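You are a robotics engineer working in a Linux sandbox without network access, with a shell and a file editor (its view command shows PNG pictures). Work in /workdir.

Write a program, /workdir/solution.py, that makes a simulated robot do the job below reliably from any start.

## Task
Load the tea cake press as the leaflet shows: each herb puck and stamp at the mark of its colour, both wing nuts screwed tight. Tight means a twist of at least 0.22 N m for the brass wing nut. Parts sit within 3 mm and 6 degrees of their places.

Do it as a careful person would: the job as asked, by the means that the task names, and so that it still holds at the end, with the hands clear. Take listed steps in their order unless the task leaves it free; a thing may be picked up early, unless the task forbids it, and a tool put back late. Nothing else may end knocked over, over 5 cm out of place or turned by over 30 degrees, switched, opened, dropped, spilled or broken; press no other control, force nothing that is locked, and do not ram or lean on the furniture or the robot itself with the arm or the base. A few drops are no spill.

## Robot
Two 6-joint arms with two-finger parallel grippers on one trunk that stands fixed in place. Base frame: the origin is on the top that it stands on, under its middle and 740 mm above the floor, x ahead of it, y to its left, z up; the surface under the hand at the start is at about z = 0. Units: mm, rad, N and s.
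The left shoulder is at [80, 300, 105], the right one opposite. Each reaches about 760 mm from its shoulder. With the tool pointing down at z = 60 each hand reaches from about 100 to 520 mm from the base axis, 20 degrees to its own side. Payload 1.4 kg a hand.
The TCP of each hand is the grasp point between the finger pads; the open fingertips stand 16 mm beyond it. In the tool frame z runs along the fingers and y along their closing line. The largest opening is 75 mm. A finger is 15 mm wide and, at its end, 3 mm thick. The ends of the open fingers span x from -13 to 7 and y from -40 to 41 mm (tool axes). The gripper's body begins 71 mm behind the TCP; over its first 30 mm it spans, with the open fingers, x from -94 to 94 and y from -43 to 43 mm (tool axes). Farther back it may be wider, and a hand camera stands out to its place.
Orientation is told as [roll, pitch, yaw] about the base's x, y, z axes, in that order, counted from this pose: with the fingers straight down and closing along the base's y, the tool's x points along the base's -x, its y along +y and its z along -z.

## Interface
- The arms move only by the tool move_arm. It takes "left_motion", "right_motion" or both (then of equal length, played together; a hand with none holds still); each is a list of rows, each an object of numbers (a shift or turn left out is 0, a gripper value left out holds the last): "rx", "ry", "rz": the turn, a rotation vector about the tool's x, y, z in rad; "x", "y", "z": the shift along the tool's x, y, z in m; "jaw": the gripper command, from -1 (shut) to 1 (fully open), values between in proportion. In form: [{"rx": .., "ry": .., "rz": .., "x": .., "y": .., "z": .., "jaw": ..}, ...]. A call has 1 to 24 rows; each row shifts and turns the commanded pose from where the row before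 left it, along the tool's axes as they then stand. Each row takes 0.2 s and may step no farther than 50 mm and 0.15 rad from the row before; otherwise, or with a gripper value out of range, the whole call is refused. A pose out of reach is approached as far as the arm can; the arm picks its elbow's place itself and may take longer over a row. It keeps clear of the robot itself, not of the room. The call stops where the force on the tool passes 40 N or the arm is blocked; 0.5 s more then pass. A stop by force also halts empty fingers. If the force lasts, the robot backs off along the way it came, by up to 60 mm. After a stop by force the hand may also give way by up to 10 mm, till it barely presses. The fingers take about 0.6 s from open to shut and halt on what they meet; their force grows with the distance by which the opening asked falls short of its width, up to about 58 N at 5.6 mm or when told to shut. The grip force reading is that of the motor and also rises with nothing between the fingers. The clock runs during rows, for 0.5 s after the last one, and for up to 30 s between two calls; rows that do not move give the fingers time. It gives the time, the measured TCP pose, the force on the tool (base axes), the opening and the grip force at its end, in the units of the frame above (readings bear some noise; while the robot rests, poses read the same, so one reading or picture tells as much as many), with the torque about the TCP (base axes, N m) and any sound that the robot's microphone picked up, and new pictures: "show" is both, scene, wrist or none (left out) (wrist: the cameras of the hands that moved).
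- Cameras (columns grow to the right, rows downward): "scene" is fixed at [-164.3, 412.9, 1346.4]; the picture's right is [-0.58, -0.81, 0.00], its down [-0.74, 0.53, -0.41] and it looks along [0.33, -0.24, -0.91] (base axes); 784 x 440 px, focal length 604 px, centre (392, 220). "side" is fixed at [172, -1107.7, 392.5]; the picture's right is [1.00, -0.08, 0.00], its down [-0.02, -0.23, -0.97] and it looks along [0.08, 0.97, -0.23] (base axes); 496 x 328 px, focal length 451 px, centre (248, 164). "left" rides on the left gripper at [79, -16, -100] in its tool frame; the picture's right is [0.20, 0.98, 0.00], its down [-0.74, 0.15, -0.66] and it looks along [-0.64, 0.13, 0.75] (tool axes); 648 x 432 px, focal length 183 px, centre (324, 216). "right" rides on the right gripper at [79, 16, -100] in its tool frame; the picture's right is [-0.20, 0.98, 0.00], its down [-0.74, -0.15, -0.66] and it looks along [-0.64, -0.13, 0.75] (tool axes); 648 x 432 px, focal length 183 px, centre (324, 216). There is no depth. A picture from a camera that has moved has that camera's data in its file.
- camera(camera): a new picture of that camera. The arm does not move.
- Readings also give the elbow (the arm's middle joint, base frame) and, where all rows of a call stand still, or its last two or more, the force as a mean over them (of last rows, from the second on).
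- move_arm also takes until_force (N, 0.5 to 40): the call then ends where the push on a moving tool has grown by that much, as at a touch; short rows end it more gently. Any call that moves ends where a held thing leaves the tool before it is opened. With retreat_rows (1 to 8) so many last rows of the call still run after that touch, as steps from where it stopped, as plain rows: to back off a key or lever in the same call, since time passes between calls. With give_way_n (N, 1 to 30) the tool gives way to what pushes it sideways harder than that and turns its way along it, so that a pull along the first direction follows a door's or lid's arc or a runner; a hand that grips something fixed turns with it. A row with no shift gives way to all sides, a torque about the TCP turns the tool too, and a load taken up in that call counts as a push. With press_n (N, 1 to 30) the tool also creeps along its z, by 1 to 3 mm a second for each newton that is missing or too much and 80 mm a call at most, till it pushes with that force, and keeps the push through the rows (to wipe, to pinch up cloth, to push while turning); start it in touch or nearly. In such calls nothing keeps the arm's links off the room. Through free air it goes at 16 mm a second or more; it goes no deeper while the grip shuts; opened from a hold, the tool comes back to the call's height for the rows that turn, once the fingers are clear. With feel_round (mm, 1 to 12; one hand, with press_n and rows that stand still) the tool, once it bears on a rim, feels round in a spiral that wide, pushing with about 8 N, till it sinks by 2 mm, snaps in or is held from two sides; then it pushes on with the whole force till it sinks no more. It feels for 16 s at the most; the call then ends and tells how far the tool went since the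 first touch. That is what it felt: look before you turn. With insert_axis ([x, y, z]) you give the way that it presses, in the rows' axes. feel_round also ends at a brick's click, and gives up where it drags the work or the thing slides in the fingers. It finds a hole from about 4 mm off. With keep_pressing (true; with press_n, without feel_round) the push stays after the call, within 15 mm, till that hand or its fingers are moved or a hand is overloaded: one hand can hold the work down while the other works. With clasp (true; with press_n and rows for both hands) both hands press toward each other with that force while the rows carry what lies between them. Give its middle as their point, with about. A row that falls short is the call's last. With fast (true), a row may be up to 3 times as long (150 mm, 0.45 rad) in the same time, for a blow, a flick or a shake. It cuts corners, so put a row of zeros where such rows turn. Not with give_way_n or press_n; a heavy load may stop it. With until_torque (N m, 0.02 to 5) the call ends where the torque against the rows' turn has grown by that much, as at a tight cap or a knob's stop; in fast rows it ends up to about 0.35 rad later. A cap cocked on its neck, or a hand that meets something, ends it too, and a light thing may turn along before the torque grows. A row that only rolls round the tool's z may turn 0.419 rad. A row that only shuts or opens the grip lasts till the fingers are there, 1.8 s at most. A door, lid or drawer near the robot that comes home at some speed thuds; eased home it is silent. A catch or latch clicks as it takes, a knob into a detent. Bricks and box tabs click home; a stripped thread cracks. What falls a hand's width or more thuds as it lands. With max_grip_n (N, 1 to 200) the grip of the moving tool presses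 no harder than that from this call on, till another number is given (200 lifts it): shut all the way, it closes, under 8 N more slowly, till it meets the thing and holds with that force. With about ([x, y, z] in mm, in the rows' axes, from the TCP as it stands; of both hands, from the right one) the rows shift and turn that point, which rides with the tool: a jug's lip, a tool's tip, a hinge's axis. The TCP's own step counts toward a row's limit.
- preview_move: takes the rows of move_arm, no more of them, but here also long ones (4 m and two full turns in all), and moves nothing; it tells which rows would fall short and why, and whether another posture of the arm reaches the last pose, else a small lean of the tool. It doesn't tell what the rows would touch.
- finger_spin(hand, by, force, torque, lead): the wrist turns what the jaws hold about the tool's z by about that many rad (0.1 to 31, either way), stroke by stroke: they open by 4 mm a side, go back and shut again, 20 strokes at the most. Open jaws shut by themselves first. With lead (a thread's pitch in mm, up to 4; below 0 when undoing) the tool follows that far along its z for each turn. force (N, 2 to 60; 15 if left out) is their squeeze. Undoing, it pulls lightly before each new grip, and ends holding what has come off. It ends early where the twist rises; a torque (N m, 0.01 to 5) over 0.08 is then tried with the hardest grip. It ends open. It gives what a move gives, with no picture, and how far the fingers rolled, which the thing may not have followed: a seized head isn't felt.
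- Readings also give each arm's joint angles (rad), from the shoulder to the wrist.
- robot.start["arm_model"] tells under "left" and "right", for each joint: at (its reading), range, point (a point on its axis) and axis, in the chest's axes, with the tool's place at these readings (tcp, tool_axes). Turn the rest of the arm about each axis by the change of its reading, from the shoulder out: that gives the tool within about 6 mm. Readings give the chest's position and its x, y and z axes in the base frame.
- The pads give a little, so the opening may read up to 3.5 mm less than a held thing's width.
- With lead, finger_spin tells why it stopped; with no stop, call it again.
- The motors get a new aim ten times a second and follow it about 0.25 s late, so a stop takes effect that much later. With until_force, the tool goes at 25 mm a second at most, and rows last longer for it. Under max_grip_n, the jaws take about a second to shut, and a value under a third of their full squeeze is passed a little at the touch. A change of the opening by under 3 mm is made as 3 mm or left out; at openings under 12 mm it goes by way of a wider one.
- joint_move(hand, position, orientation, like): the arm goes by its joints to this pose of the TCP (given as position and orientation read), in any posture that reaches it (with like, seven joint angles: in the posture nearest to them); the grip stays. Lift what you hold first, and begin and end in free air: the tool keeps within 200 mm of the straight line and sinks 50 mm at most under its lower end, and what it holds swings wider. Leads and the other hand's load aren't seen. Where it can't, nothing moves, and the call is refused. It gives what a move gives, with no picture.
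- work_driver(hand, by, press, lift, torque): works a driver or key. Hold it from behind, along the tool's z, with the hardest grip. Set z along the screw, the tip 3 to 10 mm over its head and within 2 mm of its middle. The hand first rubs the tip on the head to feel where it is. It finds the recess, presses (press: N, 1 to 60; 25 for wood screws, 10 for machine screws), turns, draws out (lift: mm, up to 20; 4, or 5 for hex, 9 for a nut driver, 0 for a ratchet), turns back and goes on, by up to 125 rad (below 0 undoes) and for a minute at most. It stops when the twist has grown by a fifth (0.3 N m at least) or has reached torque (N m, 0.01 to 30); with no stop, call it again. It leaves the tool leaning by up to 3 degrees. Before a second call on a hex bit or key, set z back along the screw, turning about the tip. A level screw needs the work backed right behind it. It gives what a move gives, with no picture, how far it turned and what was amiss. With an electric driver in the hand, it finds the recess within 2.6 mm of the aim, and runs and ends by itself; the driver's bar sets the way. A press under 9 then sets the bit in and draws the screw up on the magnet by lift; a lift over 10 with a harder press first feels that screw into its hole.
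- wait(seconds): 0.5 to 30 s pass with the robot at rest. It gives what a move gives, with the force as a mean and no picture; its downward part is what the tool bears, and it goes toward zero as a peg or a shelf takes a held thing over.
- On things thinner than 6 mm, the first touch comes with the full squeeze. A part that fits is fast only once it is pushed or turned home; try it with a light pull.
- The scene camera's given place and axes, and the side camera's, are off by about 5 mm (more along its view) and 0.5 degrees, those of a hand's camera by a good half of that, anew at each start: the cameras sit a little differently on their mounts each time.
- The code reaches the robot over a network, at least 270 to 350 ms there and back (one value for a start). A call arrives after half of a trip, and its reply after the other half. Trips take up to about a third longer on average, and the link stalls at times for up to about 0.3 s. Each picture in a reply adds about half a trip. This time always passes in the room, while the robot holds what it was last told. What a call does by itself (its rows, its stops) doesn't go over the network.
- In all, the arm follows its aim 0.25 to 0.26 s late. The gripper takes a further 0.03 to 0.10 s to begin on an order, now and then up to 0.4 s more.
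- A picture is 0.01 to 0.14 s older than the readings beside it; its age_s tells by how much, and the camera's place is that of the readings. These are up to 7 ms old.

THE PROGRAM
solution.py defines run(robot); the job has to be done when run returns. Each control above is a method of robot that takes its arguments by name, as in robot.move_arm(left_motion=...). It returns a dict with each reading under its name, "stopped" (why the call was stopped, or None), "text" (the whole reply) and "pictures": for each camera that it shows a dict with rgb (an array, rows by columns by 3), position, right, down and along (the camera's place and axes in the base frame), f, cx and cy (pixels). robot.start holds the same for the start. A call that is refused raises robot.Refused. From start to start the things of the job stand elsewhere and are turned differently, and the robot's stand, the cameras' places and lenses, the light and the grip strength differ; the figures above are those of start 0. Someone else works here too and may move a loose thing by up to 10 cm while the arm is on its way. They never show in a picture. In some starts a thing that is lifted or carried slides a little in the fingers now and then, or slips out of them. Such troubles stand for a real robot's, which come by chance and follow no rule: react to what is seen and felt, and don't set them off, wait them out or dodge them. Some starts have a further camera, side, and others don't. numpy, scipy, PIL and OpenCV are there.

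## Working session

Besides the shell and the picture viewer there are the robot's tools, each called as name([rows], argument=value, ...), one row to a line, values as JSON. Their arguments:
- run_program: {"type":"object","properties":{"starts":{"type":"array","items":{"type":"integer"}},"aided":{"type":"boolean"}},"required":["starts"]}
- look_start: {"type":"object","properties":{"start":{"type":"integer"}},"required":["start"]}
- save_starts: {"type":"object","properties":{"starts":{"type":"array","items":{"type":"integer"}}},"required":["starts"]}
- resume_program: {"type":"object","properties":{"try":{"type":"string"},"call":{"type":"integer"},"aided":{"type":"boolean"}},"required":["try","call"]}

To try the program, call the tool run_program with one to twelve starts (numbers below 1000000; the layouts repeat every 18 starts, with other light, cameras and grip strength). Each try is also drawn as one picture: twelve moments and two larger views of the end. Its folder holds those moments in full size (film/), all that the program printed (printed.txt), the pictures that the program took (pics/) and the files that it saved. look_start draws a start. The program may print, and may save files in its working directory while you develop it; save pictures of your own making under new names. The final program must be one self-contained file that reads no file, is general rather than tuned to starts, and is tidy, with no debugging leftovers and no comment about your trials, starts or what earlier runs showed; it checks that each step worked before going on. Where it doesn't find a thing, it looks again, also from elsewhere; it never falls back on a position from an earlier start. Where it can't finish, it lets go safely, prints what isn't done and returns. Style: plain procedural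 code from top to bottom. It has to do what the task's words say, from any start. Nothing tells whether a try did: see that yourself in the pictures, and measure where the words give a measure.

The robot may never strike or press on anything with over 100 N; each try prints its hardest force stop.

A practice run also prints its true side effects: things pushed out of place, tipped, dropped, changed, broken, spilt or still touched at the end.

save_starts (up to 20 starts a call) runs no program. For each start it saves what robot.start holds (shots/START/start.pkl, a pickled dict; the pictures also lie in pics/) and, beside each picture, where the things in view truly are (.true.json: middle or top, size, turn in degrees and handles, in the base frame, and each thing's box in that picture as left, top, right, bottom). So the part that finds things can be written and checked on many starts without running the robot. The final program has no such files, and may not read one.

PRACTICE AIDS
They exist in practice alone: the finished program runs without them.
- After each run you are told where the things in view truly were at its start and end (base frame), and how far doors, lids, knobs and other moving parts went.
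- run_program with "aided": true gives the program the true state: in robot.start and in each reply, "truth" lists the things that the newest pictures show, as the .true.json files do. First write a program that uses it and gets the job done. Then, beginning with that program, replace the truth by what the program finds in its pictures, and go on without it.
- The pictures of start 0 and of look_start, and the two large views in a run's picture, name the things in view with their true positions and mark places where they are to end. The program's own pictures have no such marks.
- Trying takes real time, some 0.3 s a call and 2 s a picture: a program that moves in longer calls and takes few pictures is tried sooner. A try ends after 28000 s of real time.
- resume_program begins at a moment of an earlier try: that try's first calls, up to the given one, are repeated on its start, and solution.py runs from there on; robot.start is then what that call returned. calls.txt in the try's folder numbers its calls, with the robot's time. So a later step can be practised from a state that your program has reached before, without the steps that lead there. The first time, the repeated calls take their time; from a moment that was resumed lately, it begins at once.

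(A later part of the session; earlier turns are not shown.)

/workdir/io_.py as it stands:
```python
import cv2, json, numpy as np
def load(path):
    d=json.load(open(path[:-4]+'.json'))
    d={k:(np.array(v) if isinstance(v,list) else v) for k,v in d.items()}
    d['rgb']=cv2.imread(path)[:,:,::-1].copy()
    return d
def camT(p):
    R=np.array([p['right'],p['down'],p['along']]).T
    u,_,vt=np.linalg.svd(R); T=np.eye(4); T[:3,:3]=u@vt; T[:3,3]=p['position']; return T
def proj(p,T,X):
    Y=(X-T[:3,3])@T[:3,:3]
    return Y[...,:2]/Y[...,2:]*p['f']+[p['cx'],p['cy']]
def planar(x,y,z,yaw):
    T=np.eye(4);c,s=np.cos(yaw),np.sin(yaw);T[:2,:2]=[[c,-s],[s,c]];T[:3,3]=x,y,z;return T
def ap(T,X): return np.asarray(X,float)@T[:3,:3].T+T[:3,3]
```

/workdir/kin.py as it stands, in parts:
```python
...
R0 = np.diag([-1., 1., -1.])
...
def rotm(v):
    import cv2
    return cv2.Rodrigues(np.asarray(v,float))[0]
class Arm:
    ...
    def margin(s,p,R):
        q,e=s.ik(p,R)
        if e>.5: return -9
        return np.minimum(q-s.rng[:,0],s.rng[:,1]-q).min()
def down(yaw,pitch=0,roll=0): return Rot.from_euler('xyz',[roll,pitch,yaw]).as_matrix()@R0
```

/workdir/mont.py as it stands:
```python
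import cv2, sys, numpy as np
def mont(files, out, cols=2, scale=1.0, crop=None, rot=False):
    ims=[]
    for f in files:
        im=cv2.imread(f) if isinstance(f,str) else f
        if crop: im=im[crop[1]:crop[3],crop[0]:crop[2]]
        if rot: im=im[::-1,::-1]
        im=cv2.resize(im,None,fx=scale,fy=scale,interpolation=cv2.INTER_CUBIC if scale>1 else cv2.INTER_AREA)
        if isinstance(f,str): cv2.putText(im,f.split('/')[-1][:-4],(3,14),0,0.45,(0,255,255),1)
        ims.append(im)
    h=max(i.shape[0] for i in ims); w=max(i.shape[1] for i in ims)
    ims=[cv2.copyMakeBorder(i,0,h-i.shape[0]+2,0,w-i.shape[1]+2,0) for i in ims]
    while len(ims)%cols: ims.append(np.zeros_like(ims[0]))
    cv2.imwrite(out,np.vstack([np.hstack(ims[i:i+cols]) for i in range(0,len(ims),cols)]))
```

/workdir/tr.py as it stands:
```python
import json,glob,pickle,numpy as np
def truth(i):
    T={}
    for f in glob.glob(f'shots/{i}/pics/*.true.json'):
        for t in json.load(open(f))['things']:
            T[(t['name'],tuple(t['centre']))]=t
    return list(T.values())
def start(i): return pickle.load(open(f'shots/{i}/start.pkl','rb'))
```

View /workdir/v/a.png

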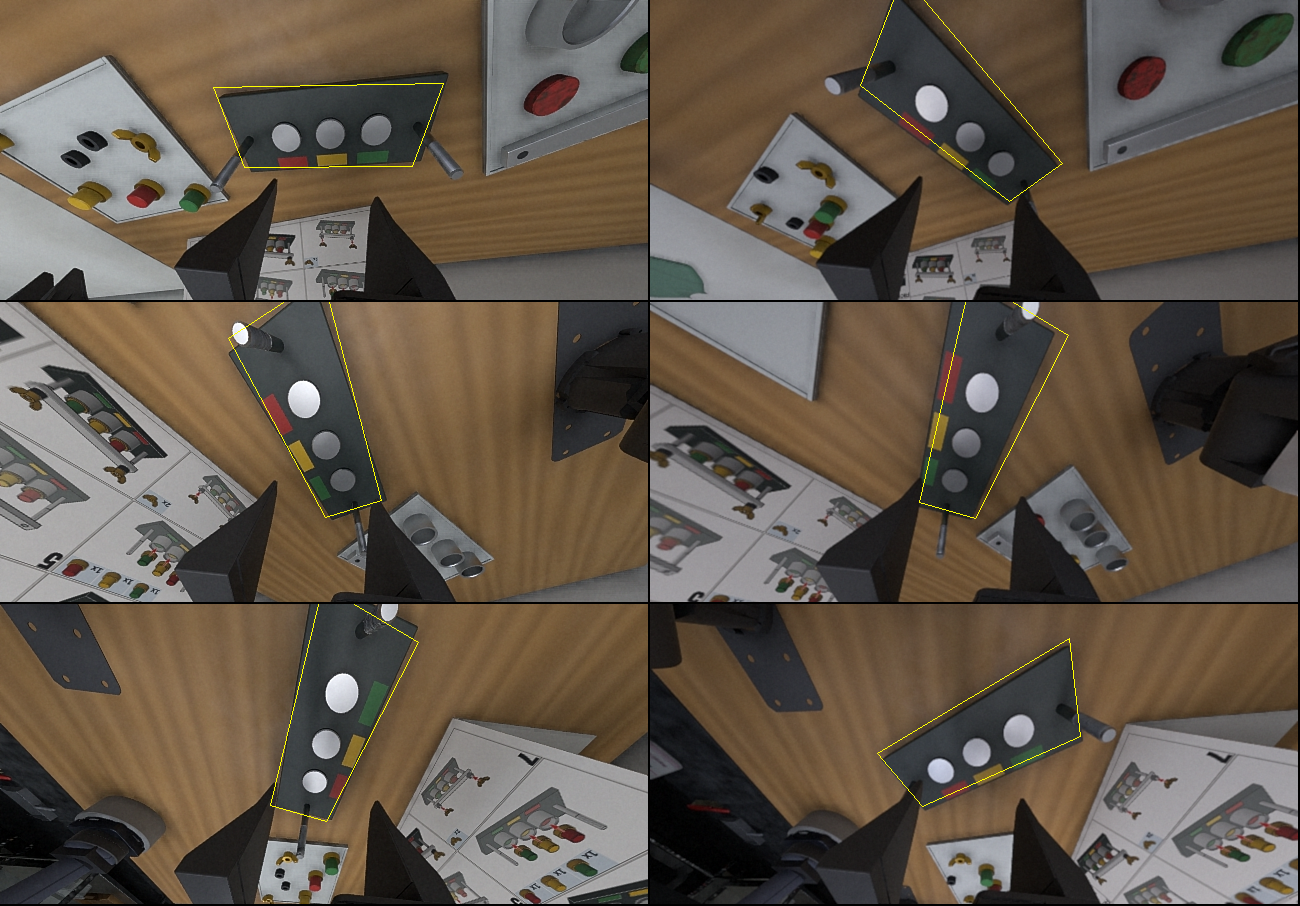

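```bash
cd /workdir; cat > fit0.py <<'EOF'
import cv2, numpy as np
from io_ import *
from scipy.optimize import least_squares
from scipy.ndimage import map_coordinates
def se3(v):
    T=np.eye(4); T[:3,:3]=cv2.Rodrigues(np.asarray(v[3:6],float))[0]; T[:3,3]=v[:3]; return T
def seg(a,b,n,m=.08):
    a=np.array(a,float);b=np.array(b,float);t=np.linspace(m,1-m,n)[:,None]
    return a+(b-a)*t, np.tile((b-a)/np.linalg.norm(b-a),(n,1))
def circ(c,r,n,a0=0,a1=2*np.pi):
    a=a0+(np.arange(n)+.5)/n*(a1-a0)
    return np.array(c)+r*np.c_[np.cos(a),np.sin(a),0*a], np.c_[-np.sin(a),np.cos(a),0*a]
def rect(cx,cy,hx,hy,z,nx,ny):
    P=[(cx-hx,cy-hy,z),(cx+hx,cy-hy,z),(cx+hx,cy+hy,z),(cx-hx,cy+hy,z)]
    return [seg(P[i],P[(i+1)%4],ny if i%2 else nx) for i in range(4)]
def cyl(c,r,z0,z1,eye,n):
    d=eye[:2]-c[:2]; a=np.arctan2(d[1],d[0]); b=np.arccos(min(1,r/np.linalg.norm(d)))
    return [seg((c[0]+r*np.cos(t),c[1]+r*np.sin(t),z0),(c[0]+r*np.cos(t),c[1]+r*np.sin(t),z1),n) for t in (a+b,a-b)]
def arcs(c,r,eye,n,near,shrink=.12):
    d=eye[:2]-np.array(c[:2]); a=np.arctan2(d[1],d[0]); b=np.arccos(min(1,r/np.linalg.norm(d)))
    return circ(c,r,n,a-b+shrink,a+b-shrink) if near else circ(c,r,n,a+b+shrink,a-b+2*np.pi-shrink)
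def cat(L): return np.vstack([l[0] for l in L]), np.vstack([l[1] for l in L])
def prj(p,Tc,X): return proj(p,Tc,X)-.5
def search(p,Tc,X,D,L):
    if 'img' not in p: p['img']=cv2.GaussianBlur(p['rgb'].astype(np.float32),(0,0),.6)
    uv=prj(p,Tc,X); t=prj(p,Tc,X+.1*D)-uv; t/=np.linalg.norm(t,axis=1)[:,None]; n=np.c_[t[:,1],-t[:,0]]
    s=np.arange(-L-1,L+1.01,.25)
    prof=0
    for o in (-1,0,1):
        g=uv[:,None]+s[None,:,None]*n[:,None]+o*t[:,None]
        prof=prof+cv2.remap(p['img'],g[...,0].astype(np.float32),g[...,1].astype(np.float32),cv2.INTER_CUBIC,borderMode=cv2.BORDER_REPLICATE)/3
    gr=np.linalg.norm(prof[:,4:]-prof[:,:-4],axis=2); s=s[2:-2]
    w=gr*np.exp(-.5*(s/(L*.8))**2)
    w[:,1:-1]*=(gr[:,1:-1]>=gr[:,2:])&(gr[:,1:-1]>=gr[:,:-2]); w[:,0]=w[:,-1]=0
    k=np.clip(w.argmax(1),1,len(s)-2); i=np.arange(len(k))
    a,b,c=gr[i,k-1],gr[i,k],gr[i,k+1]
    off=s[k]+.25*np.clip(.5*(a-c)/np.minimum(a-2*b+c,-1e-6),-1,1)
    H,W=p['rgb'].shape[:2]
    ok=(w[i,k]>4)&(uv[:,0]>3)&(uv[:,0]<W-3)&(uv[:,1]>3)&(uv[:,1]<H-3)&(((X-Tc[:3,3])@Tc[:3,2])>10)
    return uv+off[:,None]*n,n,ok,b
def draw(p,Tc,X,s=3,q=None,ok=None,crop=True):
    im=cv2.resize(p['rgb'][:,:,::-1],None,fx=s,fy=s,interpolation=cv2.INTER_CUBIC)
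    uv=(prj(p,Tc,X)+.5)*s-.5
    for u in uv:
        if np.abs(u).max()<1e4: cv2.circle(im,tuple(np.int32(u*16)),16,(255,255,0),-1,cv2.LINE_AA,4)
    if crop:
        a=np.maximum(uv.min(0)-15*s,0).astype(int);b=(uv.max(0)+15*s).astype(int); im=im[a[1]:b[1],a[0]:b[0]]
    return im
EOF
cat > bed0.py <<'EOF'
from fit0 import *
from mont import mont
import glob
G0=dict(h=12.,mx=52.,my=-36.,mw=20.,mh=9.,sx=52.,sy=0.,sr=18.,sz=15.,px=103.,py=0.,pr=5.,pz=119.,hw=48.)
def bed(g,eye,eye0):
    L=[]
    for k in (-1,0,1):
        L+=rect(k*g['mx'],g['my'],g['mw'],g['mh'],g['h'],6,3)
        L.append(arcs((k*g['sx'],g['sy'],g['sz']),g['sr'],eye,12,False))
        L.append(arcs((k*g['sx'],g['sy'],g['sz']),g['sr'],eye,8,True))
    hw=g['hw']
    for (a,b,near) in [((-120,-hw),(120,-hw),eye0[1]<-48),((120,-hw),(120,hw),eye0[0]>120),((120,hw),(-120,hw),eye0[1]>48),((-120,hw),(-120,-hw),eye0[0]<-120)]:
        z=0 if near else g['h']
        L.append(seg((*a,z),(*b,z),20 if a[1]==b[1] else 10))
    for k in (-1,1):
        c=np.array([k*g['px'],g['py']])
        L+=cyl(c,g['pr'],g['h'],g['pz'],eye,12)
        L.append(arcs((*c,g['pz']),g['pr'],eye,6,False))
    return cat(L)
def marks(p):
    hsv=cv2.cvtColor(p['rgb'],cv2.COLOR_RGB2HSV)
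def fitpose(p,Tc,g,Ls=(10,6,4,2,2)):
    for L in Ls:
        e0=Tc[:3,3].copy()
        X,D=bed(g,e0,e0); q,n,ok,_=search(p,Tc,X,D,L)
        f=lambda v:((prj(p,Tc@se3(v),X[ok])-q[ok])*n[ok]).sum(1)
        r=least_squares(f,np.zeros(6),loss='cauchy',f_scale=L/5,x_scale=[1,1,1,.005,.005,.005])
        Tc=Tc@se3(r.x)
    return Tc,(np.abs(r.fun)<.6).sum()
if __name__=='__main__':
    import pickle
    V=[]
    rng=np.random.default_rng(0)
    for run,B,fs in (('003_start4',planar(333,181,0,np.radians(79)),None),('003_start15',planar(279,154,0,np.radians(26)),None),('002_start0',planar(353,119,0,np.radians(-90)),[1,2,3])):
        F=sorted(glob.glob(f'runs/{run}/pics/*left.png'))
        for f in ([F[i] for i in fs] if fs else F[1:22]):
            p=load(f); T0=np.linalg.inv(B)@camT(p)
            c=[fitpose(p,T0@se3(np.r_[0,0,0,rng.normal(0,.03,3)]*(k>0)),G0) for k in range(12)]
            Tc,n=max(c,key=lambda x:x[1]); V.append([f,B,Tc,n]); print(f,n,end='; ')
    pickle.dump(V,open('v/V.pkl','wb'))
    mont([draw(load(v[0]),v[2],bed(G0,v[2][:3,3],v[2][:3,3])[0],2) for v in (V[0],V[-2])],'v/a.png',1)
EOF
time python3 bed0.py
```

```text
runs/003_start4/pics/002_left.png 129; runs/003_start4/pics/003_left.png 136; runs/003_start4/pics/005_left.png 137; runs/003_start4/pics/006_left.png 150; runs/003_start4/pics/008_left.png 97; runs/003_start4/pics/009_left.png 128; runs/003_start4/pics/010_left.png 136; runs/003_start4/pics/012_left.png 115; runs/003_start4/pics/013_left.png 152; runs/003_start4/pics/015_left.png 128; runs/003_start4/pics/016_left.png 138; runs/003_start4/pics/017_left.png 138; runs/003_start4/pics/018_left.png 140; runs/003_start4/pics/019_left.png 139; runs/003_start4/pics/021_left.png 144; runs/003_start4/pics/022_left.png 145; runs/003_start4/pics/023_left.png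 140; runs/003_start4/pics/024_left.png 150; runs/003_start4/pics/025_left.png 147; runs/003_start4/pics/027_left.png 143; runs/003_start4/pics/028_left.png 134; runs/003_start15/pics/002_left.png 124; runs/003_start15/pics/003_left.png 144; runs/003_start15/pics/005_left.png 133; runs/003_start15/pics/006_left.png 125; runs/003_start15/pics/008_left.png 108; runs/003_start15/pics/009_left.png 137; runs/003_start15/pics/010_left.png 127; runs/003_start15/pics/012_left.png 148; runs/003_start15/pics/013_left.png 128; runs/003_start15/pics/015_left.png 129; runs/003_start15/pics/016_left.png 125; runs/003_start15/pics/017_left.png 127; runs/003_start15/pics/018_left.png 130; runs/003_start15/pics/019_left.png 125; runs/003_start15/pics/021_left.png 126; runs/003_start15/pics/022_left.png 129; runs/003_start15/pics/023_left.png 124; runs/003_start15/pics/024_left.png 124; runs/003_start15/pics/026_left.png 129; runs/003_start15/pics/027_left.png 130; runs/003_start15/pics/028_left.png 128; runs/002_start0/pics/039_left.png 120; runs/002_start0/pics/040_left.png 121; runs/002_start0/pics/041_left.png 97; 
real	0m26.308s
user	0m26.305s
sys	0m0.099s
```

View /workdir/v/a.png

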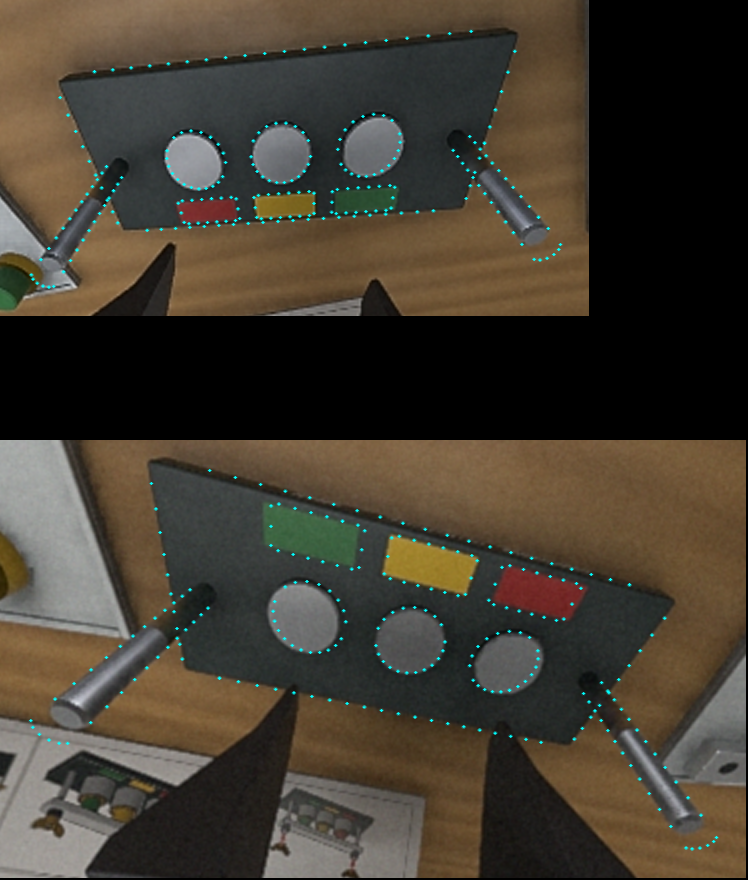

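```bash
cd /workdir; cat > bed1.py <<'EOF'
from bed0 import *
import pickle
from scipy.spatial.transform import Rotation as Rot
from scipy.sparse import lil_matrix
V=pickle.load(open('v/V.pkl','rb'))
g=dict(G0); g.update(pz=111,mx=54,sx=54,px=104,pr=4.8)
keys=list(g)
P=[load(v[0]) for v in V]
sel=[i for i in range(len(V)) if i%21<9 or i>=42]
for it,L in enumerate((4,3,2,1.5,1.5)):
    M=[]
    for i in sel:
        V[i][2],n=fitpose(P[i],V[i][2],g,(L,))
        e=V[i][2][:3,3].copy(); X,D=bed(g,e,e); M.append((i,e)+search(P[i],V[i][2],X,D,L))
    def f(x):
        gg=dict(zip(keys,x)); out=[]
        for j,(i,e,q,n,ok,_) in enumerate(M):
            X,_=bed(gg,e,e); out.append(((prj(P[i],V[i][2]@se3(x[len(keys)+6*j:][:6]*[1,1,1,.005,.005,.005]),X[ok])-q[ok])*n[ok]).sum(1))
        return np.concatenate(out)
    x0=np.r_[[g[k] for k in keys],np.zeros(6*len(M))]
    S=lil_matrix((len(f(x0)),len(x0))); S[:,:len(keys)]=1; a=0
    for j,m in enumerate(M):
        b=a+m[4].sum(); S[a:b,len(keys)+6*j:len(keys)+6*j+6]=1; a=b
    r=least_squares(f,x0,loss='cauchy',f_scale=L/5,jac_sparsity=S,max_nfev=15,diff_step=None)
    g=dict(zip(keys,r.x))
    for j,m in enumerate(M): V[m[0]][2]=V[m[0]][2]@se3(r.x[len(keys)+6*j:][:6]*[1,1,1,.005,.005,.005])
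    print({k:round(float(v),2) for k,v in g.items()},np.median(np.abs(r.fun)))
for i,v in enumerate(V):
    v[2],n=fitpose(P[i],v[2],g,(4,2,1.5))
    Tr=camT(P[i]); Tt=v[1]@v[2]
    tcp=Tr[:3,:3].T@np.zeros(3)
    Rt=np.array([[0.2048,0.9788,0.0],[-0.7422,0.155,-0.652],[-.638,.133,.7585]])
    c=Rt@np.array([-79,16,100.])
    print(v[0][5:17],v[0][-12:-9],n,'tcp',np.round(ap(Tr,c)),'err',np.round(ap(Tt,c)-ap(Tr,c),1),'rot world',np.round(np.degrees(Rot.from_matrix(Tt[:3,:3]@Tr[:3,:3].T).as_rotvec()),1),'tool',np.round(Rt.T@np.degrees(Rot.from_matrix(Tr[:3,:3].T@Tt[:3,:3]).as_rotvec()),1))
pickle.dump((V,g),open('v/V1.pkl','wb'))
mont([draw(load(v[0]),v[2],bed(g,v[2][:3,3],v[2][:3,3])[0],2.5) for v in (V[-1],)],'v/a.png',1)
EOF
time python3 bed1.py
```

```text
{'h': 11.53, 'mx': 54.53, 'my': -36.65, 'mw': 20.42, 'mh': 8.48, 'sx': 54.51, 'sy': -0.15, 'sr': 17.4, 'sz': 16.32, 'px': 103.71, 'py': -0.15, 'pr': 4.84, 'pz': 110.8, 'hw': 48.01} 0.2500690715100995
{'h': 11.47, 'mx': 54.56, 'my': -36.74, 'mw': 20.45, 'mh': 8.37, 'sx': 54.52, 'sy': -0.31, 'sr': 17.36, 'sz': 16.75, 'px': 103.57, 'py': -0.27, 'pr': 4.86, 'pz': 110.74, 'hw': 48.11} 0.17123508463973294
{'h': 11.57, 'mx': 54.53, 'my': -36.73, 'mw': 20.43, 'mh': 8.33, 'sx': 54.46, 'sy': -0.33, 'sr': 17.31, 'sz': 17.1, 'px': 103.42, 'py': -0.33, 'pr': 4.87, 'pz': 110.76, 'hw': 48.11} 0.14061985012588143
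{'h': 11.62, 'mx': 54.51, 'my': -36.72, 'mw': 20.42, 'mh': 8.32, 'sx': 54.42, 'sy': -0.32, 'sr': 17.29, 'sz': 17.3, 'px': 103.34, 'py': -0.39, 'pr': 4.89, 'pz': 110.77, 'hw': 48.1} 0.13187678916467113
{'h': 11.69, 'mx': 54.48, 'my': -36.72, 'mw': 20.42, 'mh': 8.31, 'sx': 54.38, 'sy': -0.31, 'sr': 17.28, 'sz': 17.47, 'px': 103.26, 'py': -0.44, 'pr': 4.89, 'pz': 110.85, 'hw': 48.08} 0.13092221214759386
003_start4/p 002 223 tcp [330. 181. 152.] err [-1.6 -2.3 -2.7] rot world [-0.6 -0.3 -4.2] tool [ 0.9 -0.6  4.1]
003_start4/p 003 210 tcp [335. 182. 151.] err [-0.7 -3.3 -1.4] rot world [-0.6  0.1 -4.1] tool [0.4 0.5 4.1]
003_start4/p 005 208 tcp [332. 181. 152.] err [ 0.8 -2.4 -3.1] rot world [-0.4  0.7 -3.7] tool [ 0.7 -0.5  3.7]
003_start4/p 006 227 tcp [334. 180. 151.] err [-1.  -2.6 -2.7] rot world [-0.8 -0.1 -4.1] tool [ 0.8 -0.4  4.1]
003_start4/p 008 200 tcp [364. 182. 200.] err [-2.9 -1.6 -2.7] rot world [ 0.5 -0.5 -4.2] tool [ 1.  -0.3  4.2]
003_start4/p 009 200 tcp [291. 179. 153.] err [-1.1 -1.3 -3.2] rot world [-0.7 -0.4 -3.7] tool [ 0.5 -0.6  3.7]
003_start4/p 010 216 tcp [333. 222. 149.] err [-0.4 -1.6 -2. ] rot world [-1.  -0.4 -3.9] tool [ 1.  -0.2  3.9]
003_start4/p 012 207 tcp [334. 141. 149.] err [-0.5 -2.4 -3.4] rot world [-0.6  0.2 -3.8] tool [ 0.5 -0.4  3.8]
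003_start4/p 013 225 tcp [333. 181. 152.] err [-1.5 -2.  -2.7] rot world [-0.4 -0.2 -4. ] tool [ 0.7 -0.4  4. ]
003_start4/p 015 222 tcp [332. 182. 152.] err [-1.5 -2.3 -2.9] rot world [-0.5 -0.3 -4.1] tool [ 0.8 -0.4  4.1]
003_start4/p 016 225 tcp [329. 183. 151.] err [-1.7 -2.  -2.9] rot world [-0.5 -0.3 -4.1] tool [ 0.8 -0.5  4. ]
003_start4/p 017 223 tcp [327. 184. 151.] err [-1.6 -1.8 -2.9] rot world [-0.5 -0.2 -4.1] tool [ 0.8 -0.5  4.1]
003_start4/p 018 226 tcp [329. 183. 151.] err [-1.6 -1.6 -2.8] rot world [-0.6 -0.3 -4.1] tool [ 0.8 -0.5  4. ]
003_start4/p 019 222 tcp [331. 182. 152.] err [-1.5 -1.9 -2.8] rot world [-0.6 -0.3 -4.1] tool [ 0.8 -0.5  4. ]
003_start4/p 021 223 tcp [333. 181. 152.] err [-1.4 -1.3 -2.8] rot world [-0.5 -0.3 -4. ] tool [ 0.8 -0.5  4. ]
003_start4/p 022 227 tcp [334. 183. 152.] err [-1.7 -2.5 -2.5] rot world [-0.5 -0.3 -4.1] tool [ 0.8 -0.5  4.1]
003_start4/p 023 223 tcp [335. 185. 151.] err [-1.5 -2.1 -2.7] rot world [-0.5 -0.3 -4.1] tool [ 0.8 -0.5  4.1]
003_start4/p 024 224 tcp [336. 186. 151.] err [-1.6 -2.1 -2.8] rot world [-0.6 -0.2 -4.2] tool [ 0.8 -0.5  4.1]
003_start4/p 025 221 tcp [335. 185. 151.] err [-1.1 -1.3 -2.5] rot world [-0.5 -0.3 -4. ] tool [ 0.8 -0.5  3.9]
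003_start4/p 027 223 tcp [334. 183. 151.] err [-1.  -0.7 -2.6] rot world [-0.6 -0.2 -4. ] tool [ 0.9 -0.5  3.9]
003_start4/p 028 223 tcp [333. 182. 151.] err [-1.  -0.8 -2.9] rot world [-0.5 -0.2 -3.9] tool [ 0.8 -0.4  3.9]
003_start15/ 002 200 tcp [279. 154. 151.] err [ 1.2  5.9 -2.4] rot world [ 1.   2.  -1.6] tool [0.5 2.3 1.5]
003_start15/ 003 193 tcp [280. 155. 150.] err [-1.6  4.2 -1.9] rot world [ 0.9  2.1 -1.4] tool [-1.9  1.2  1.4]
003_start15/ 005 199 tcp [277. 154. 150.] err [ 3.2  4.2 -3.7] rot world [ 0.9  2.  -1.1] tool [2.1 0.4 1.1]
003_start15/ 006 198 tcp [278. 153. 151.] err [ 2.   4.7 -1.8] rot world [ 0.9  1.7 -1.4] tool [0.2 1.9 1.4]
003_start15/ 008 166 tcp [309. 154. 201.] err [-0.7  6.4 -5.5] rot world [ 1.1  1.7 -1.7] tool [0.7 2.  1.6]
003_start15/ 009 188 tcp [239. 153. 150.] err [ 2.2  6.3 -2.4] rot world [ 1.3  1.6 -1.2] tool [-0.1  2.   1.1]
003_start15/ 010 200 tcp [279. 195. 150.] err [ 0.7  5.4 -1.2] rot world [-0.   1.9 -1.3] tool [0.  1.9 1.3]
003_start15/ 012 227 tcp [278. 113. 150.] err [ 4.   5.3 -3.3] rot world [ 1.3  1.6 -1.1] tool [1.  1.8 1.1]
003_start15/ 013 202 tcp [278. 155. 150.] err [ 1.3  6.  -2.5] rot world [ 1.1  1.9 -1.5] tool [0.3 2.2 1.5]
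003_start15/ 015 205 tcp [277. 156. 150.] err [ 1.2  6.  -2.8] rot world [ 1.   1.8 -1.4] tool [0.3 2.1 1.4]
003_start15/ 016 198 tcp [275. 157. 150.] err [ 1.3  6.1 -2.7] rot world [ 1.   1.8 -1.4] tool [0.3 2.1 1.4]
003_start15/ 017 196 tcp [274. 158. 150.] err [ 1.1  5.8 -2.6] rot world [ 1.   1.8 -1.5] tool [0.3 2.1 1.5]
003_start15/ 018 199 tcp [275. 157. 151.] err [ 1.2  6.1 -2.6] rot world [ 1.   1.7 -1.5] tool [0.3 2.  1.4]
003_start15/ 019 202 tcp [277. 156. 150.] err [ 0.9  5.6 -2.4] rot world [ 1.   1.8 -1.5] tool [0.3 2.1 1.5]
003_start15/ 021 204 tcp [278. 155. 151.] err [ 1.3  6.1 -2.5] rot world [ 1.   1.9 -1.5] tool [0.4 2.1 1.4]
003_start15/ 022 200 tcp [279. 156. 151.] err [ 1.1  5.8 -2.7] rot world [ 1.   1.8 -1.5] tool [0.4 2.1 1.5]
003_start15/ 023 199 tcp [280. 157. 151.] err [ 1.   5.7 -2.5] rot world [ 1.   1.9 -1.5] tool [0.4 2.1 1.5]
003_start15/ 024 197 tcp [282. 159. 151.] err [ 1.   5.5 -2.4] rot world [ 1.   1.9 -1.5] tool [0.4 2.1 1.5]
003_start15/ 026 198 tcp [281. 158. 151.] err [ 2.1  6.6 -2.7] rot world [ 0.9  1.9 -1.3] tool [0.4 2.1 1.3]
003_start15/ 027 201 tcp [280. 156. 151.] err [ 1.8  6.9 -2.4] rot world [ 1.   1.9 -1.3] tool [0.4 2.2 1.2]
003_start15/ 028 201 tcp [279. 154. 151.] err [ 2.   6.9 -2.3] rot world [ 1.   1.9 -1.3] tool [0.4 2.1 1.3]
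002_start0/p 039 187 tcp [379. 225. 160.] err [ 0.6 -3.1 -6.4] rot world [-1.3 -2.8  0.9] tool [ 1.3 -2.8 -0.9]
002_start0/p 040 180 tcp [354. 118. 104.] err [-1.2 -7.3 -5.3] rot world [-1.2 -2.6  1.1] tool [ 1.2 -2.6 -1.1]
002_start0/p 041 154 tcp [352. 117.  43.] err [ 0.2 -6.1 -5.4] rot world [-1.1 -2.5  1.3] tool [ 1.1 -2.5 -1.3]
real	0m28.312s
user	0m27.680s
sys	0m0.400s
```

View /workdir/v/a.png

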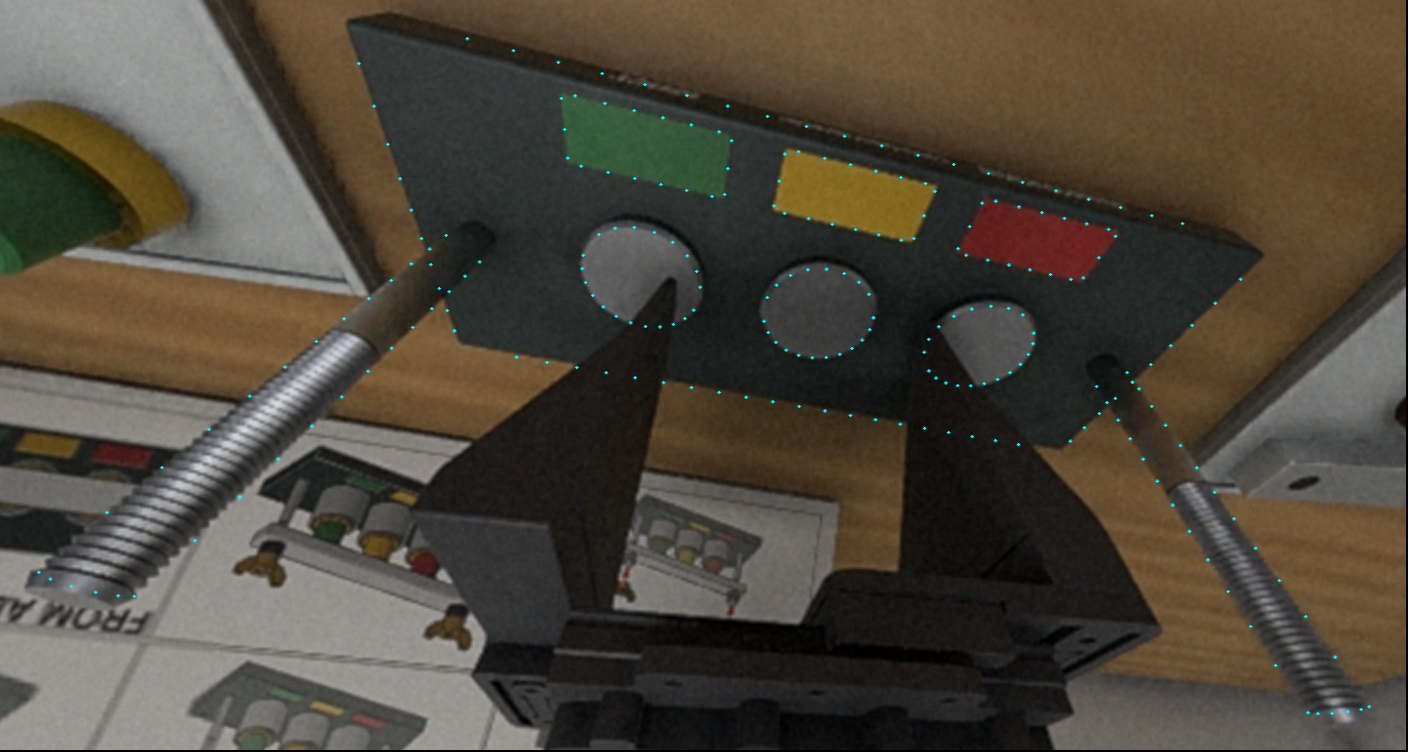

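```bash
cd /workdir; python3 -c "
import cv2,numpy as np
ims=[]
for f in ['033','035','038']:
    im=cv2.imread(f'runs/003_start4/pics/{f}_left.png')[160:432,150:500]
    im=(255*(im/255.)**.55).astype(np.uint8)
    im=cv2.resize(im,None,fx=2,fy=2,interpolation=cv2.INTER_CUBIC)
    for x in range(150,500,50): cv2.line(im,((x-150)*2,0),((x-150)*2,8),(0,255,255)); cv2.putText(im,str(x),((x-150)*2,20),0,.4,(0,255,255))
    for y in range(200,432,50): cv2.line(im,(0,(y-160)*2),(8,(y-160)*2),(0,255,255)); cv2.putText(im,str(y),(10,(y-160)*2),0,.4,(0,255,255))
    ims.append(im)
s=cv2.imread('runs/003_start4/film/11_53s.png') if 0 else None
import glob
print(glob.glob('runs/003_start4/film/*'))
s=cv2.imread(sorted(glob.glob('runs/003_start4/film/*'))[8]); print(s.shape)
ims.append(cv2.resize(s,(700,544)))
cv2.imwrite('v/a.png',np.vstack([np.hstack(ims[:2]),np.hstack(ims[2:])]))
"
```

```text
['runs/003_start4/film/04_20s.png', 'runs/003_start4/film/10_50s.png', 'runs/003_start4/film/01_6s.png', 'runs/003_start4/film/06_31s.png', 'runs/003_start4/film/07_37s.png', 'runs/003_start4/film/00_0s.png', 'runs/003_start4/film/05_25s.png', 'runs/003_start4/film/03_14s.png', 'runs/003_start4/film/02_14s.png', 'runs/003_start4/film/11_53s.png', 'runs/003_start4/film/09_45s.png', 'runs/003_start4/film/08_45s.png']
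(400, 640, 3)
```

View /workdir/v/a.png

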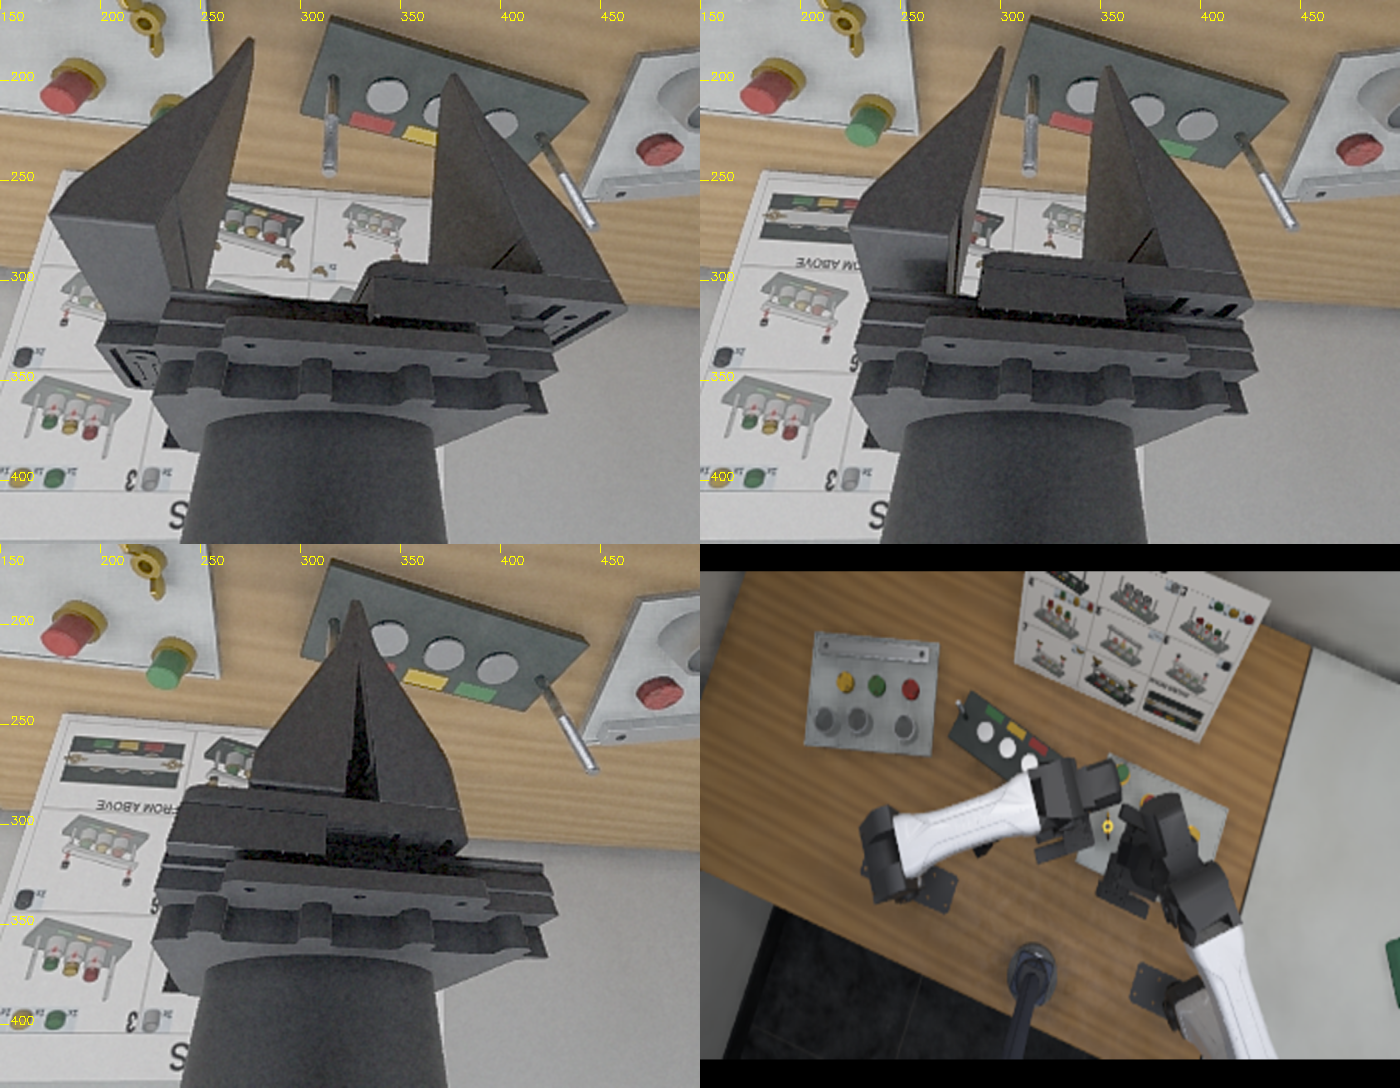

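```bash
cd /workdir; python3 -c "
from io_ import *
from kin import *
from tr import *
for h in ('left','right'):
  M=[]
  for i in range(18):
    s=start(i); p=s['pictures'][h]; T=np.eye(4); T[:3,:3]=Rot.from_euler('xyz',s[h+'_orientation']).as_matrix()@R0; T[:3,3]=s[h+'_position']
    C=np.linalg.inv(T)@camT(p); M.append(np.r_[C[:3,3],C[:3,:3].T.ravel()])
  print(h,np.round(np.mean(M,0),4),np.round(np.std(M,0),3))
s=start(4); h='left'; p=s['pictures'][h]; T=np.eye(4); T[:3,:3]=Rot.from_euler('xyz',s[h+'_orientation']).as_matrix()@R0; T[:3,3]=s[h+'_position']
C=np.linalg.inv(T)@camT(p); print(C)
from scipy.optimize import least_squares
def tri(name,obs,sg):
    f=lambda x:np.concatenate([proj(p,C,x+[0,sg*g/2,0])-uv for g,uv in obs])
    r=least_squares(f,[0,0,0.]); print(name,np.round(r.x,1),np.round(r.fun,1))
tri('tipL',[(75,(275,179)),(38,(300.5,183.5)),(0,(326,188))],-1)
tri('tipR',[(75,(377,196.5)),(38,(354,192.5)),(0,(329,188))],1)
tri('L outer knee',[(75,(175,266)),(38,(224,274))],-1)
tri('L inner knee',[(75,(227,272)),(38,(272,276))],-1)
tri('L outer base',[(75,(203,320)),(38,(235,309))],-1)
tri('R outer base',[(75,(462,314)),(38,(426,310)),(0,(383,306))],1)
tri('R rack end',[(75,(334,320)),(38,(288,313)),(0,(232,312))],1)
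"
```

```text
left [ 7.893450e+01 -1.617020e+01 -1.000763e+02  2.030000e-01  9.792000e-01
  2.000000e-04 -7.385000e-01  1.532000e-01 -6.566000e-01 -6.430000e-01
  1.332000e-01  7.542000e-01] [0.704 0.816 0.131 0.001 0.    0.001 0.    0.001 0.001 0.001 0.001 0.   ]
right [ 7.85637e+01  1.60816e+01 -9.85822e+01 -2.02600e-01  9.79300e-01
 -1.00000e-04 -7.38700e-01 -1.52900e-01 -6.56500e-01 -6.42900e-01
 -1.32900e-01  7.54300e-01] [0.491 0.646 0.264 0.001 0.    0.001 0.001 0.001 0.001 0.001 0.001 0.001]
[[ 2.03805565e-01 -7.38544482e-01 -6.42662695e-01  7.93334096e+01]
 [ 9.79011367e-01  1.53870113e-01  1.33644045e-01 -1.54411935e+01]
 [ 1.84509376e-04 -6.56411484e-01  7.54403029e-01 -1.00194010e+02]
 [ 0.00000000e+00  0.00000000e+00  0.00000000e+00  1.00000000e+00]]
tipL [ 7.2  1.  16.7] [-0.  -0.1  0.1  0.  -0.1  0. ]
tipR [ 8.8  3.  14.8] [ 0.1  0.1 -0.2 -0.1  0.1  0. ]
L outer knee [  5.9 -22.8 -58.9] [-0.1  1.3  0.1 -1.4]
L inner knee [  4.5  -3.9 -57.6] [ 0.  -0.4 -0.   0.4]
L outer base [-54.3 -26.9 -53.8] [ 0.5 -6.6 -0.5  6.8]
R outer base [  7.7  24.8 -67.3] [ 0.6 -0.3 -1.1  0.1  0.5  0.2]
R rack end [  5.7 -33.4 -73.1] [ 0.9 -0.9 -1.6  2.1  0.8 -1.2]
```

```bash
cd /workdir; python3 -c "
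from mont import *
import cv2
def c(f,x0,y0,x1,y1,s):
    im=cv2.imread(f)[y0:y1,x0:x1][::-1,::-1]
    im=(255*(im/255.)**.75).astype(np.uint8)
    return cv2.resize(im,None,fx=s,fy=s,interpolation=cv2.INTER_LANCZOS4)
P='runs/002_start0/pics/'
a=[c(P+'045_left.png',125,25,245,135,4),c(P+'045_left.png',265,35,385,145,4),c(P+'053_right.png',200,60,440,280,2),
c('runs/003_start4/pics/030_right.png',250,80,310,135,8),c('runs/003_start4/pics/030_right.png',160,20,220,90,6),c(P+'048_left.png',450,160,570,240,4)]
mont(a,'v/a.png',3)
"
```

```text
(no output)
```

View /workdir/v/a.png

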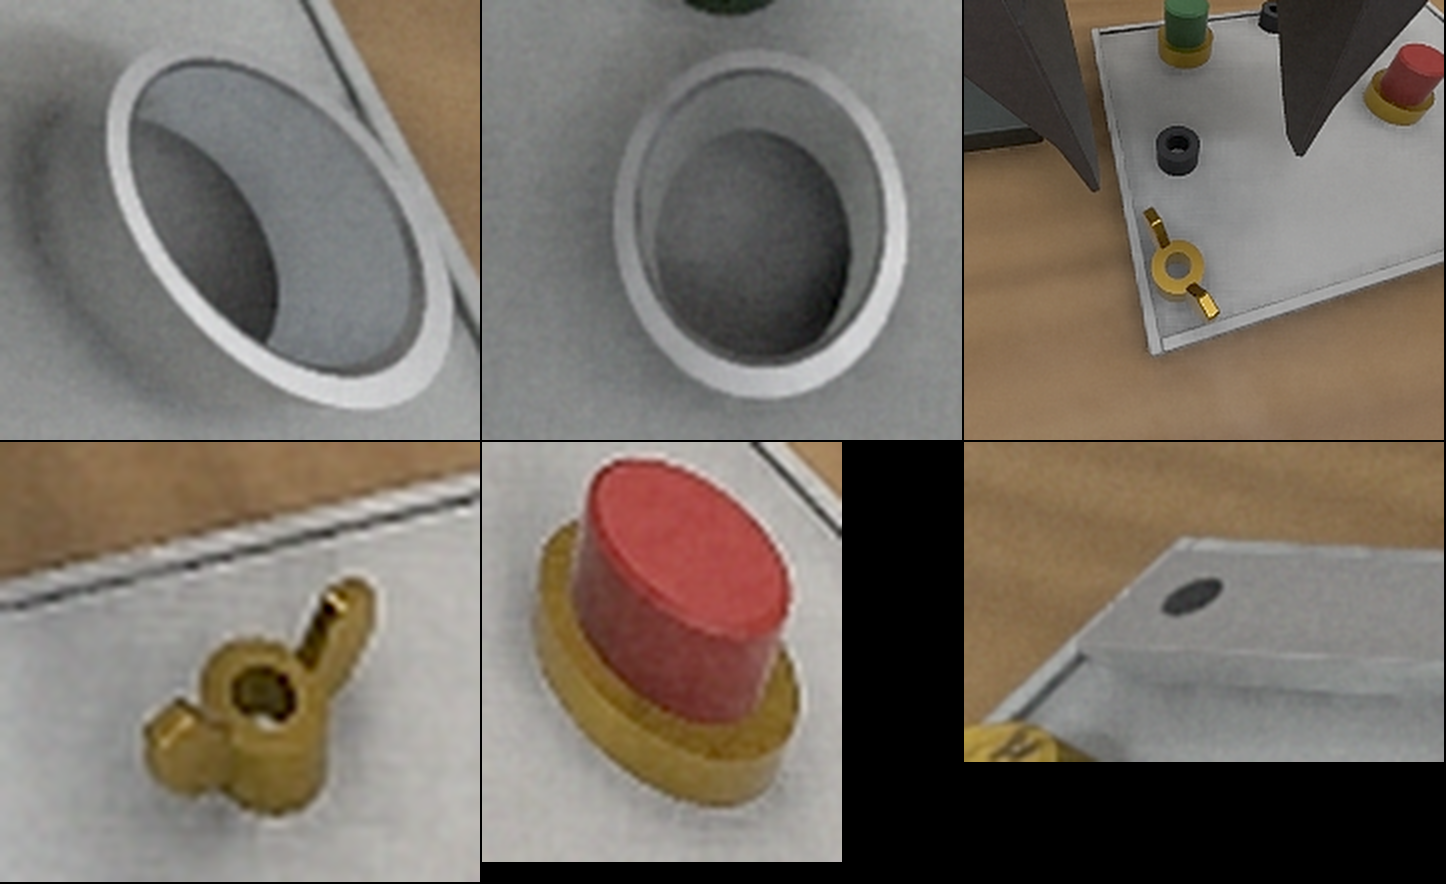

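```bash
cd /workdir; cat > solution.py <<'EOF'
import numpy as np, pickle, os, sys, time
sys.path.insert(0,'/workdir')
from kin import *
def pose(r, h):
    return np.array(r[h+'_position']), Rot.from_euler('xyz', r[h+'_orientation']).as_matrix() @ R0
def run(robot):
    log = [robot.start]; last=[robot.start]
    arms={h:Arm(robot.start,h) for h in ('left','right')}
    SH={'left':np.array([60,300.]),'right':np.array([60,-300.])}
    def lean(h,p,R):
        d=p[:2]-SH[h]; d/=np.linalg.norm(d)
        for a in np.arange(0,.9,.04):
            Rl=rotm(np.array([d[1],-d[0],0])*a)@R
            if arms[h].margin(p,Rl)>.03: return Rl
        return R
    def go(h, p, yaw, pitch=0, **k):
        p=np.array(p,float); p0, Ra = pose(last[0], h)
        Rb=lean(h,p,down(yaw,pitch))
        rv = Rot.from_matrix(Ra.T @ Rb).as_rotvec()
        n = max(1, int(np.ceil(max(np.linalg.norm(p-p0)/40, np.linalg.norm(rv)/.11))))
        rows=[]; R=Ra
        for i in range(1,n+1):
            Rn=lean(h,p0+(p-p0)*i/n,Ra@rotm(rv*i/n))
            d=R.T@(p-p0)/n/1000; w=Rot.from_matrix(R.T@Rn).as_rotvec()
            m=int(np.ceil(np.linalg.norm(w)/.145+1e-6))
            for j in range(m):
                d=R.T@(p-p0)/n/1000/m
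                rows.append(dict(x=d[0], y=d[1], z=d[2], rx=w[0]/m, ry=w[1]/m, rz=w[2]/m)); R=R@rotm(w/m)
        while rows:
            r=robot.move_arm(**{h+'_motion': rows[:24]}, **(k if len(rows)<=24 else {})); rows=rows[24:]
        last[0]=r; log.append(r)
        if 'reach' in r['text'] or r['stopped']: print(len(log),p,r['stopped'],[l for l in r['text'].split('\n') if 'reach' in l])
    def az(h,p): return np.arctan2(p[1]-SH[h][1],p[0]-SH[h][0])
    T=robot.start['truth']
    rng=np.random.default_rng(int(robot.start['pictures']['scene']['f']))
    for h,names in (('left',('ring','puck','beam')),('right',('stamp','collar','nut'))):
        P=[np.array(t['centre']) for t in T if t['name'].split()[-1] in names]
        c=np.mean(P,0)
        go(h,[*(np.array(last[0][h+'_position'][:2])-[25,0]),150],last[0][h+'_orientation'][2])
        go(h,[c[0]+10,c[1],175],az(h,c),show='wrist')
        go(h,[c[0]+10,c[1],120],az(h,c),show='wrist')
        for p in P:
            go(h,[p[0],p[1],88],az(h,p)+rng.uniform(-.6,.6),show='wrist')
        go(h,[c[0]-20,c[1],165],az(h,c))
    b=np.array([t for t in T if t['name']=='press bed'][0]['centre'])
    for dy in (0,1.3,-1.3):
        go('left',[b[0],b[1],165],az('left',b)+dy,show='wrist')
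    go('left',[200,480,165],.9,show='scene')
    for r in log:
        for p in r['pictures'].values(): p['rgb']=cv2.imencode('.png',p['rgb'])[1]
    pickle.dump(log, open('log.pkl', 'wb'))
import cv2
EOF
```

```text
(no output)
```

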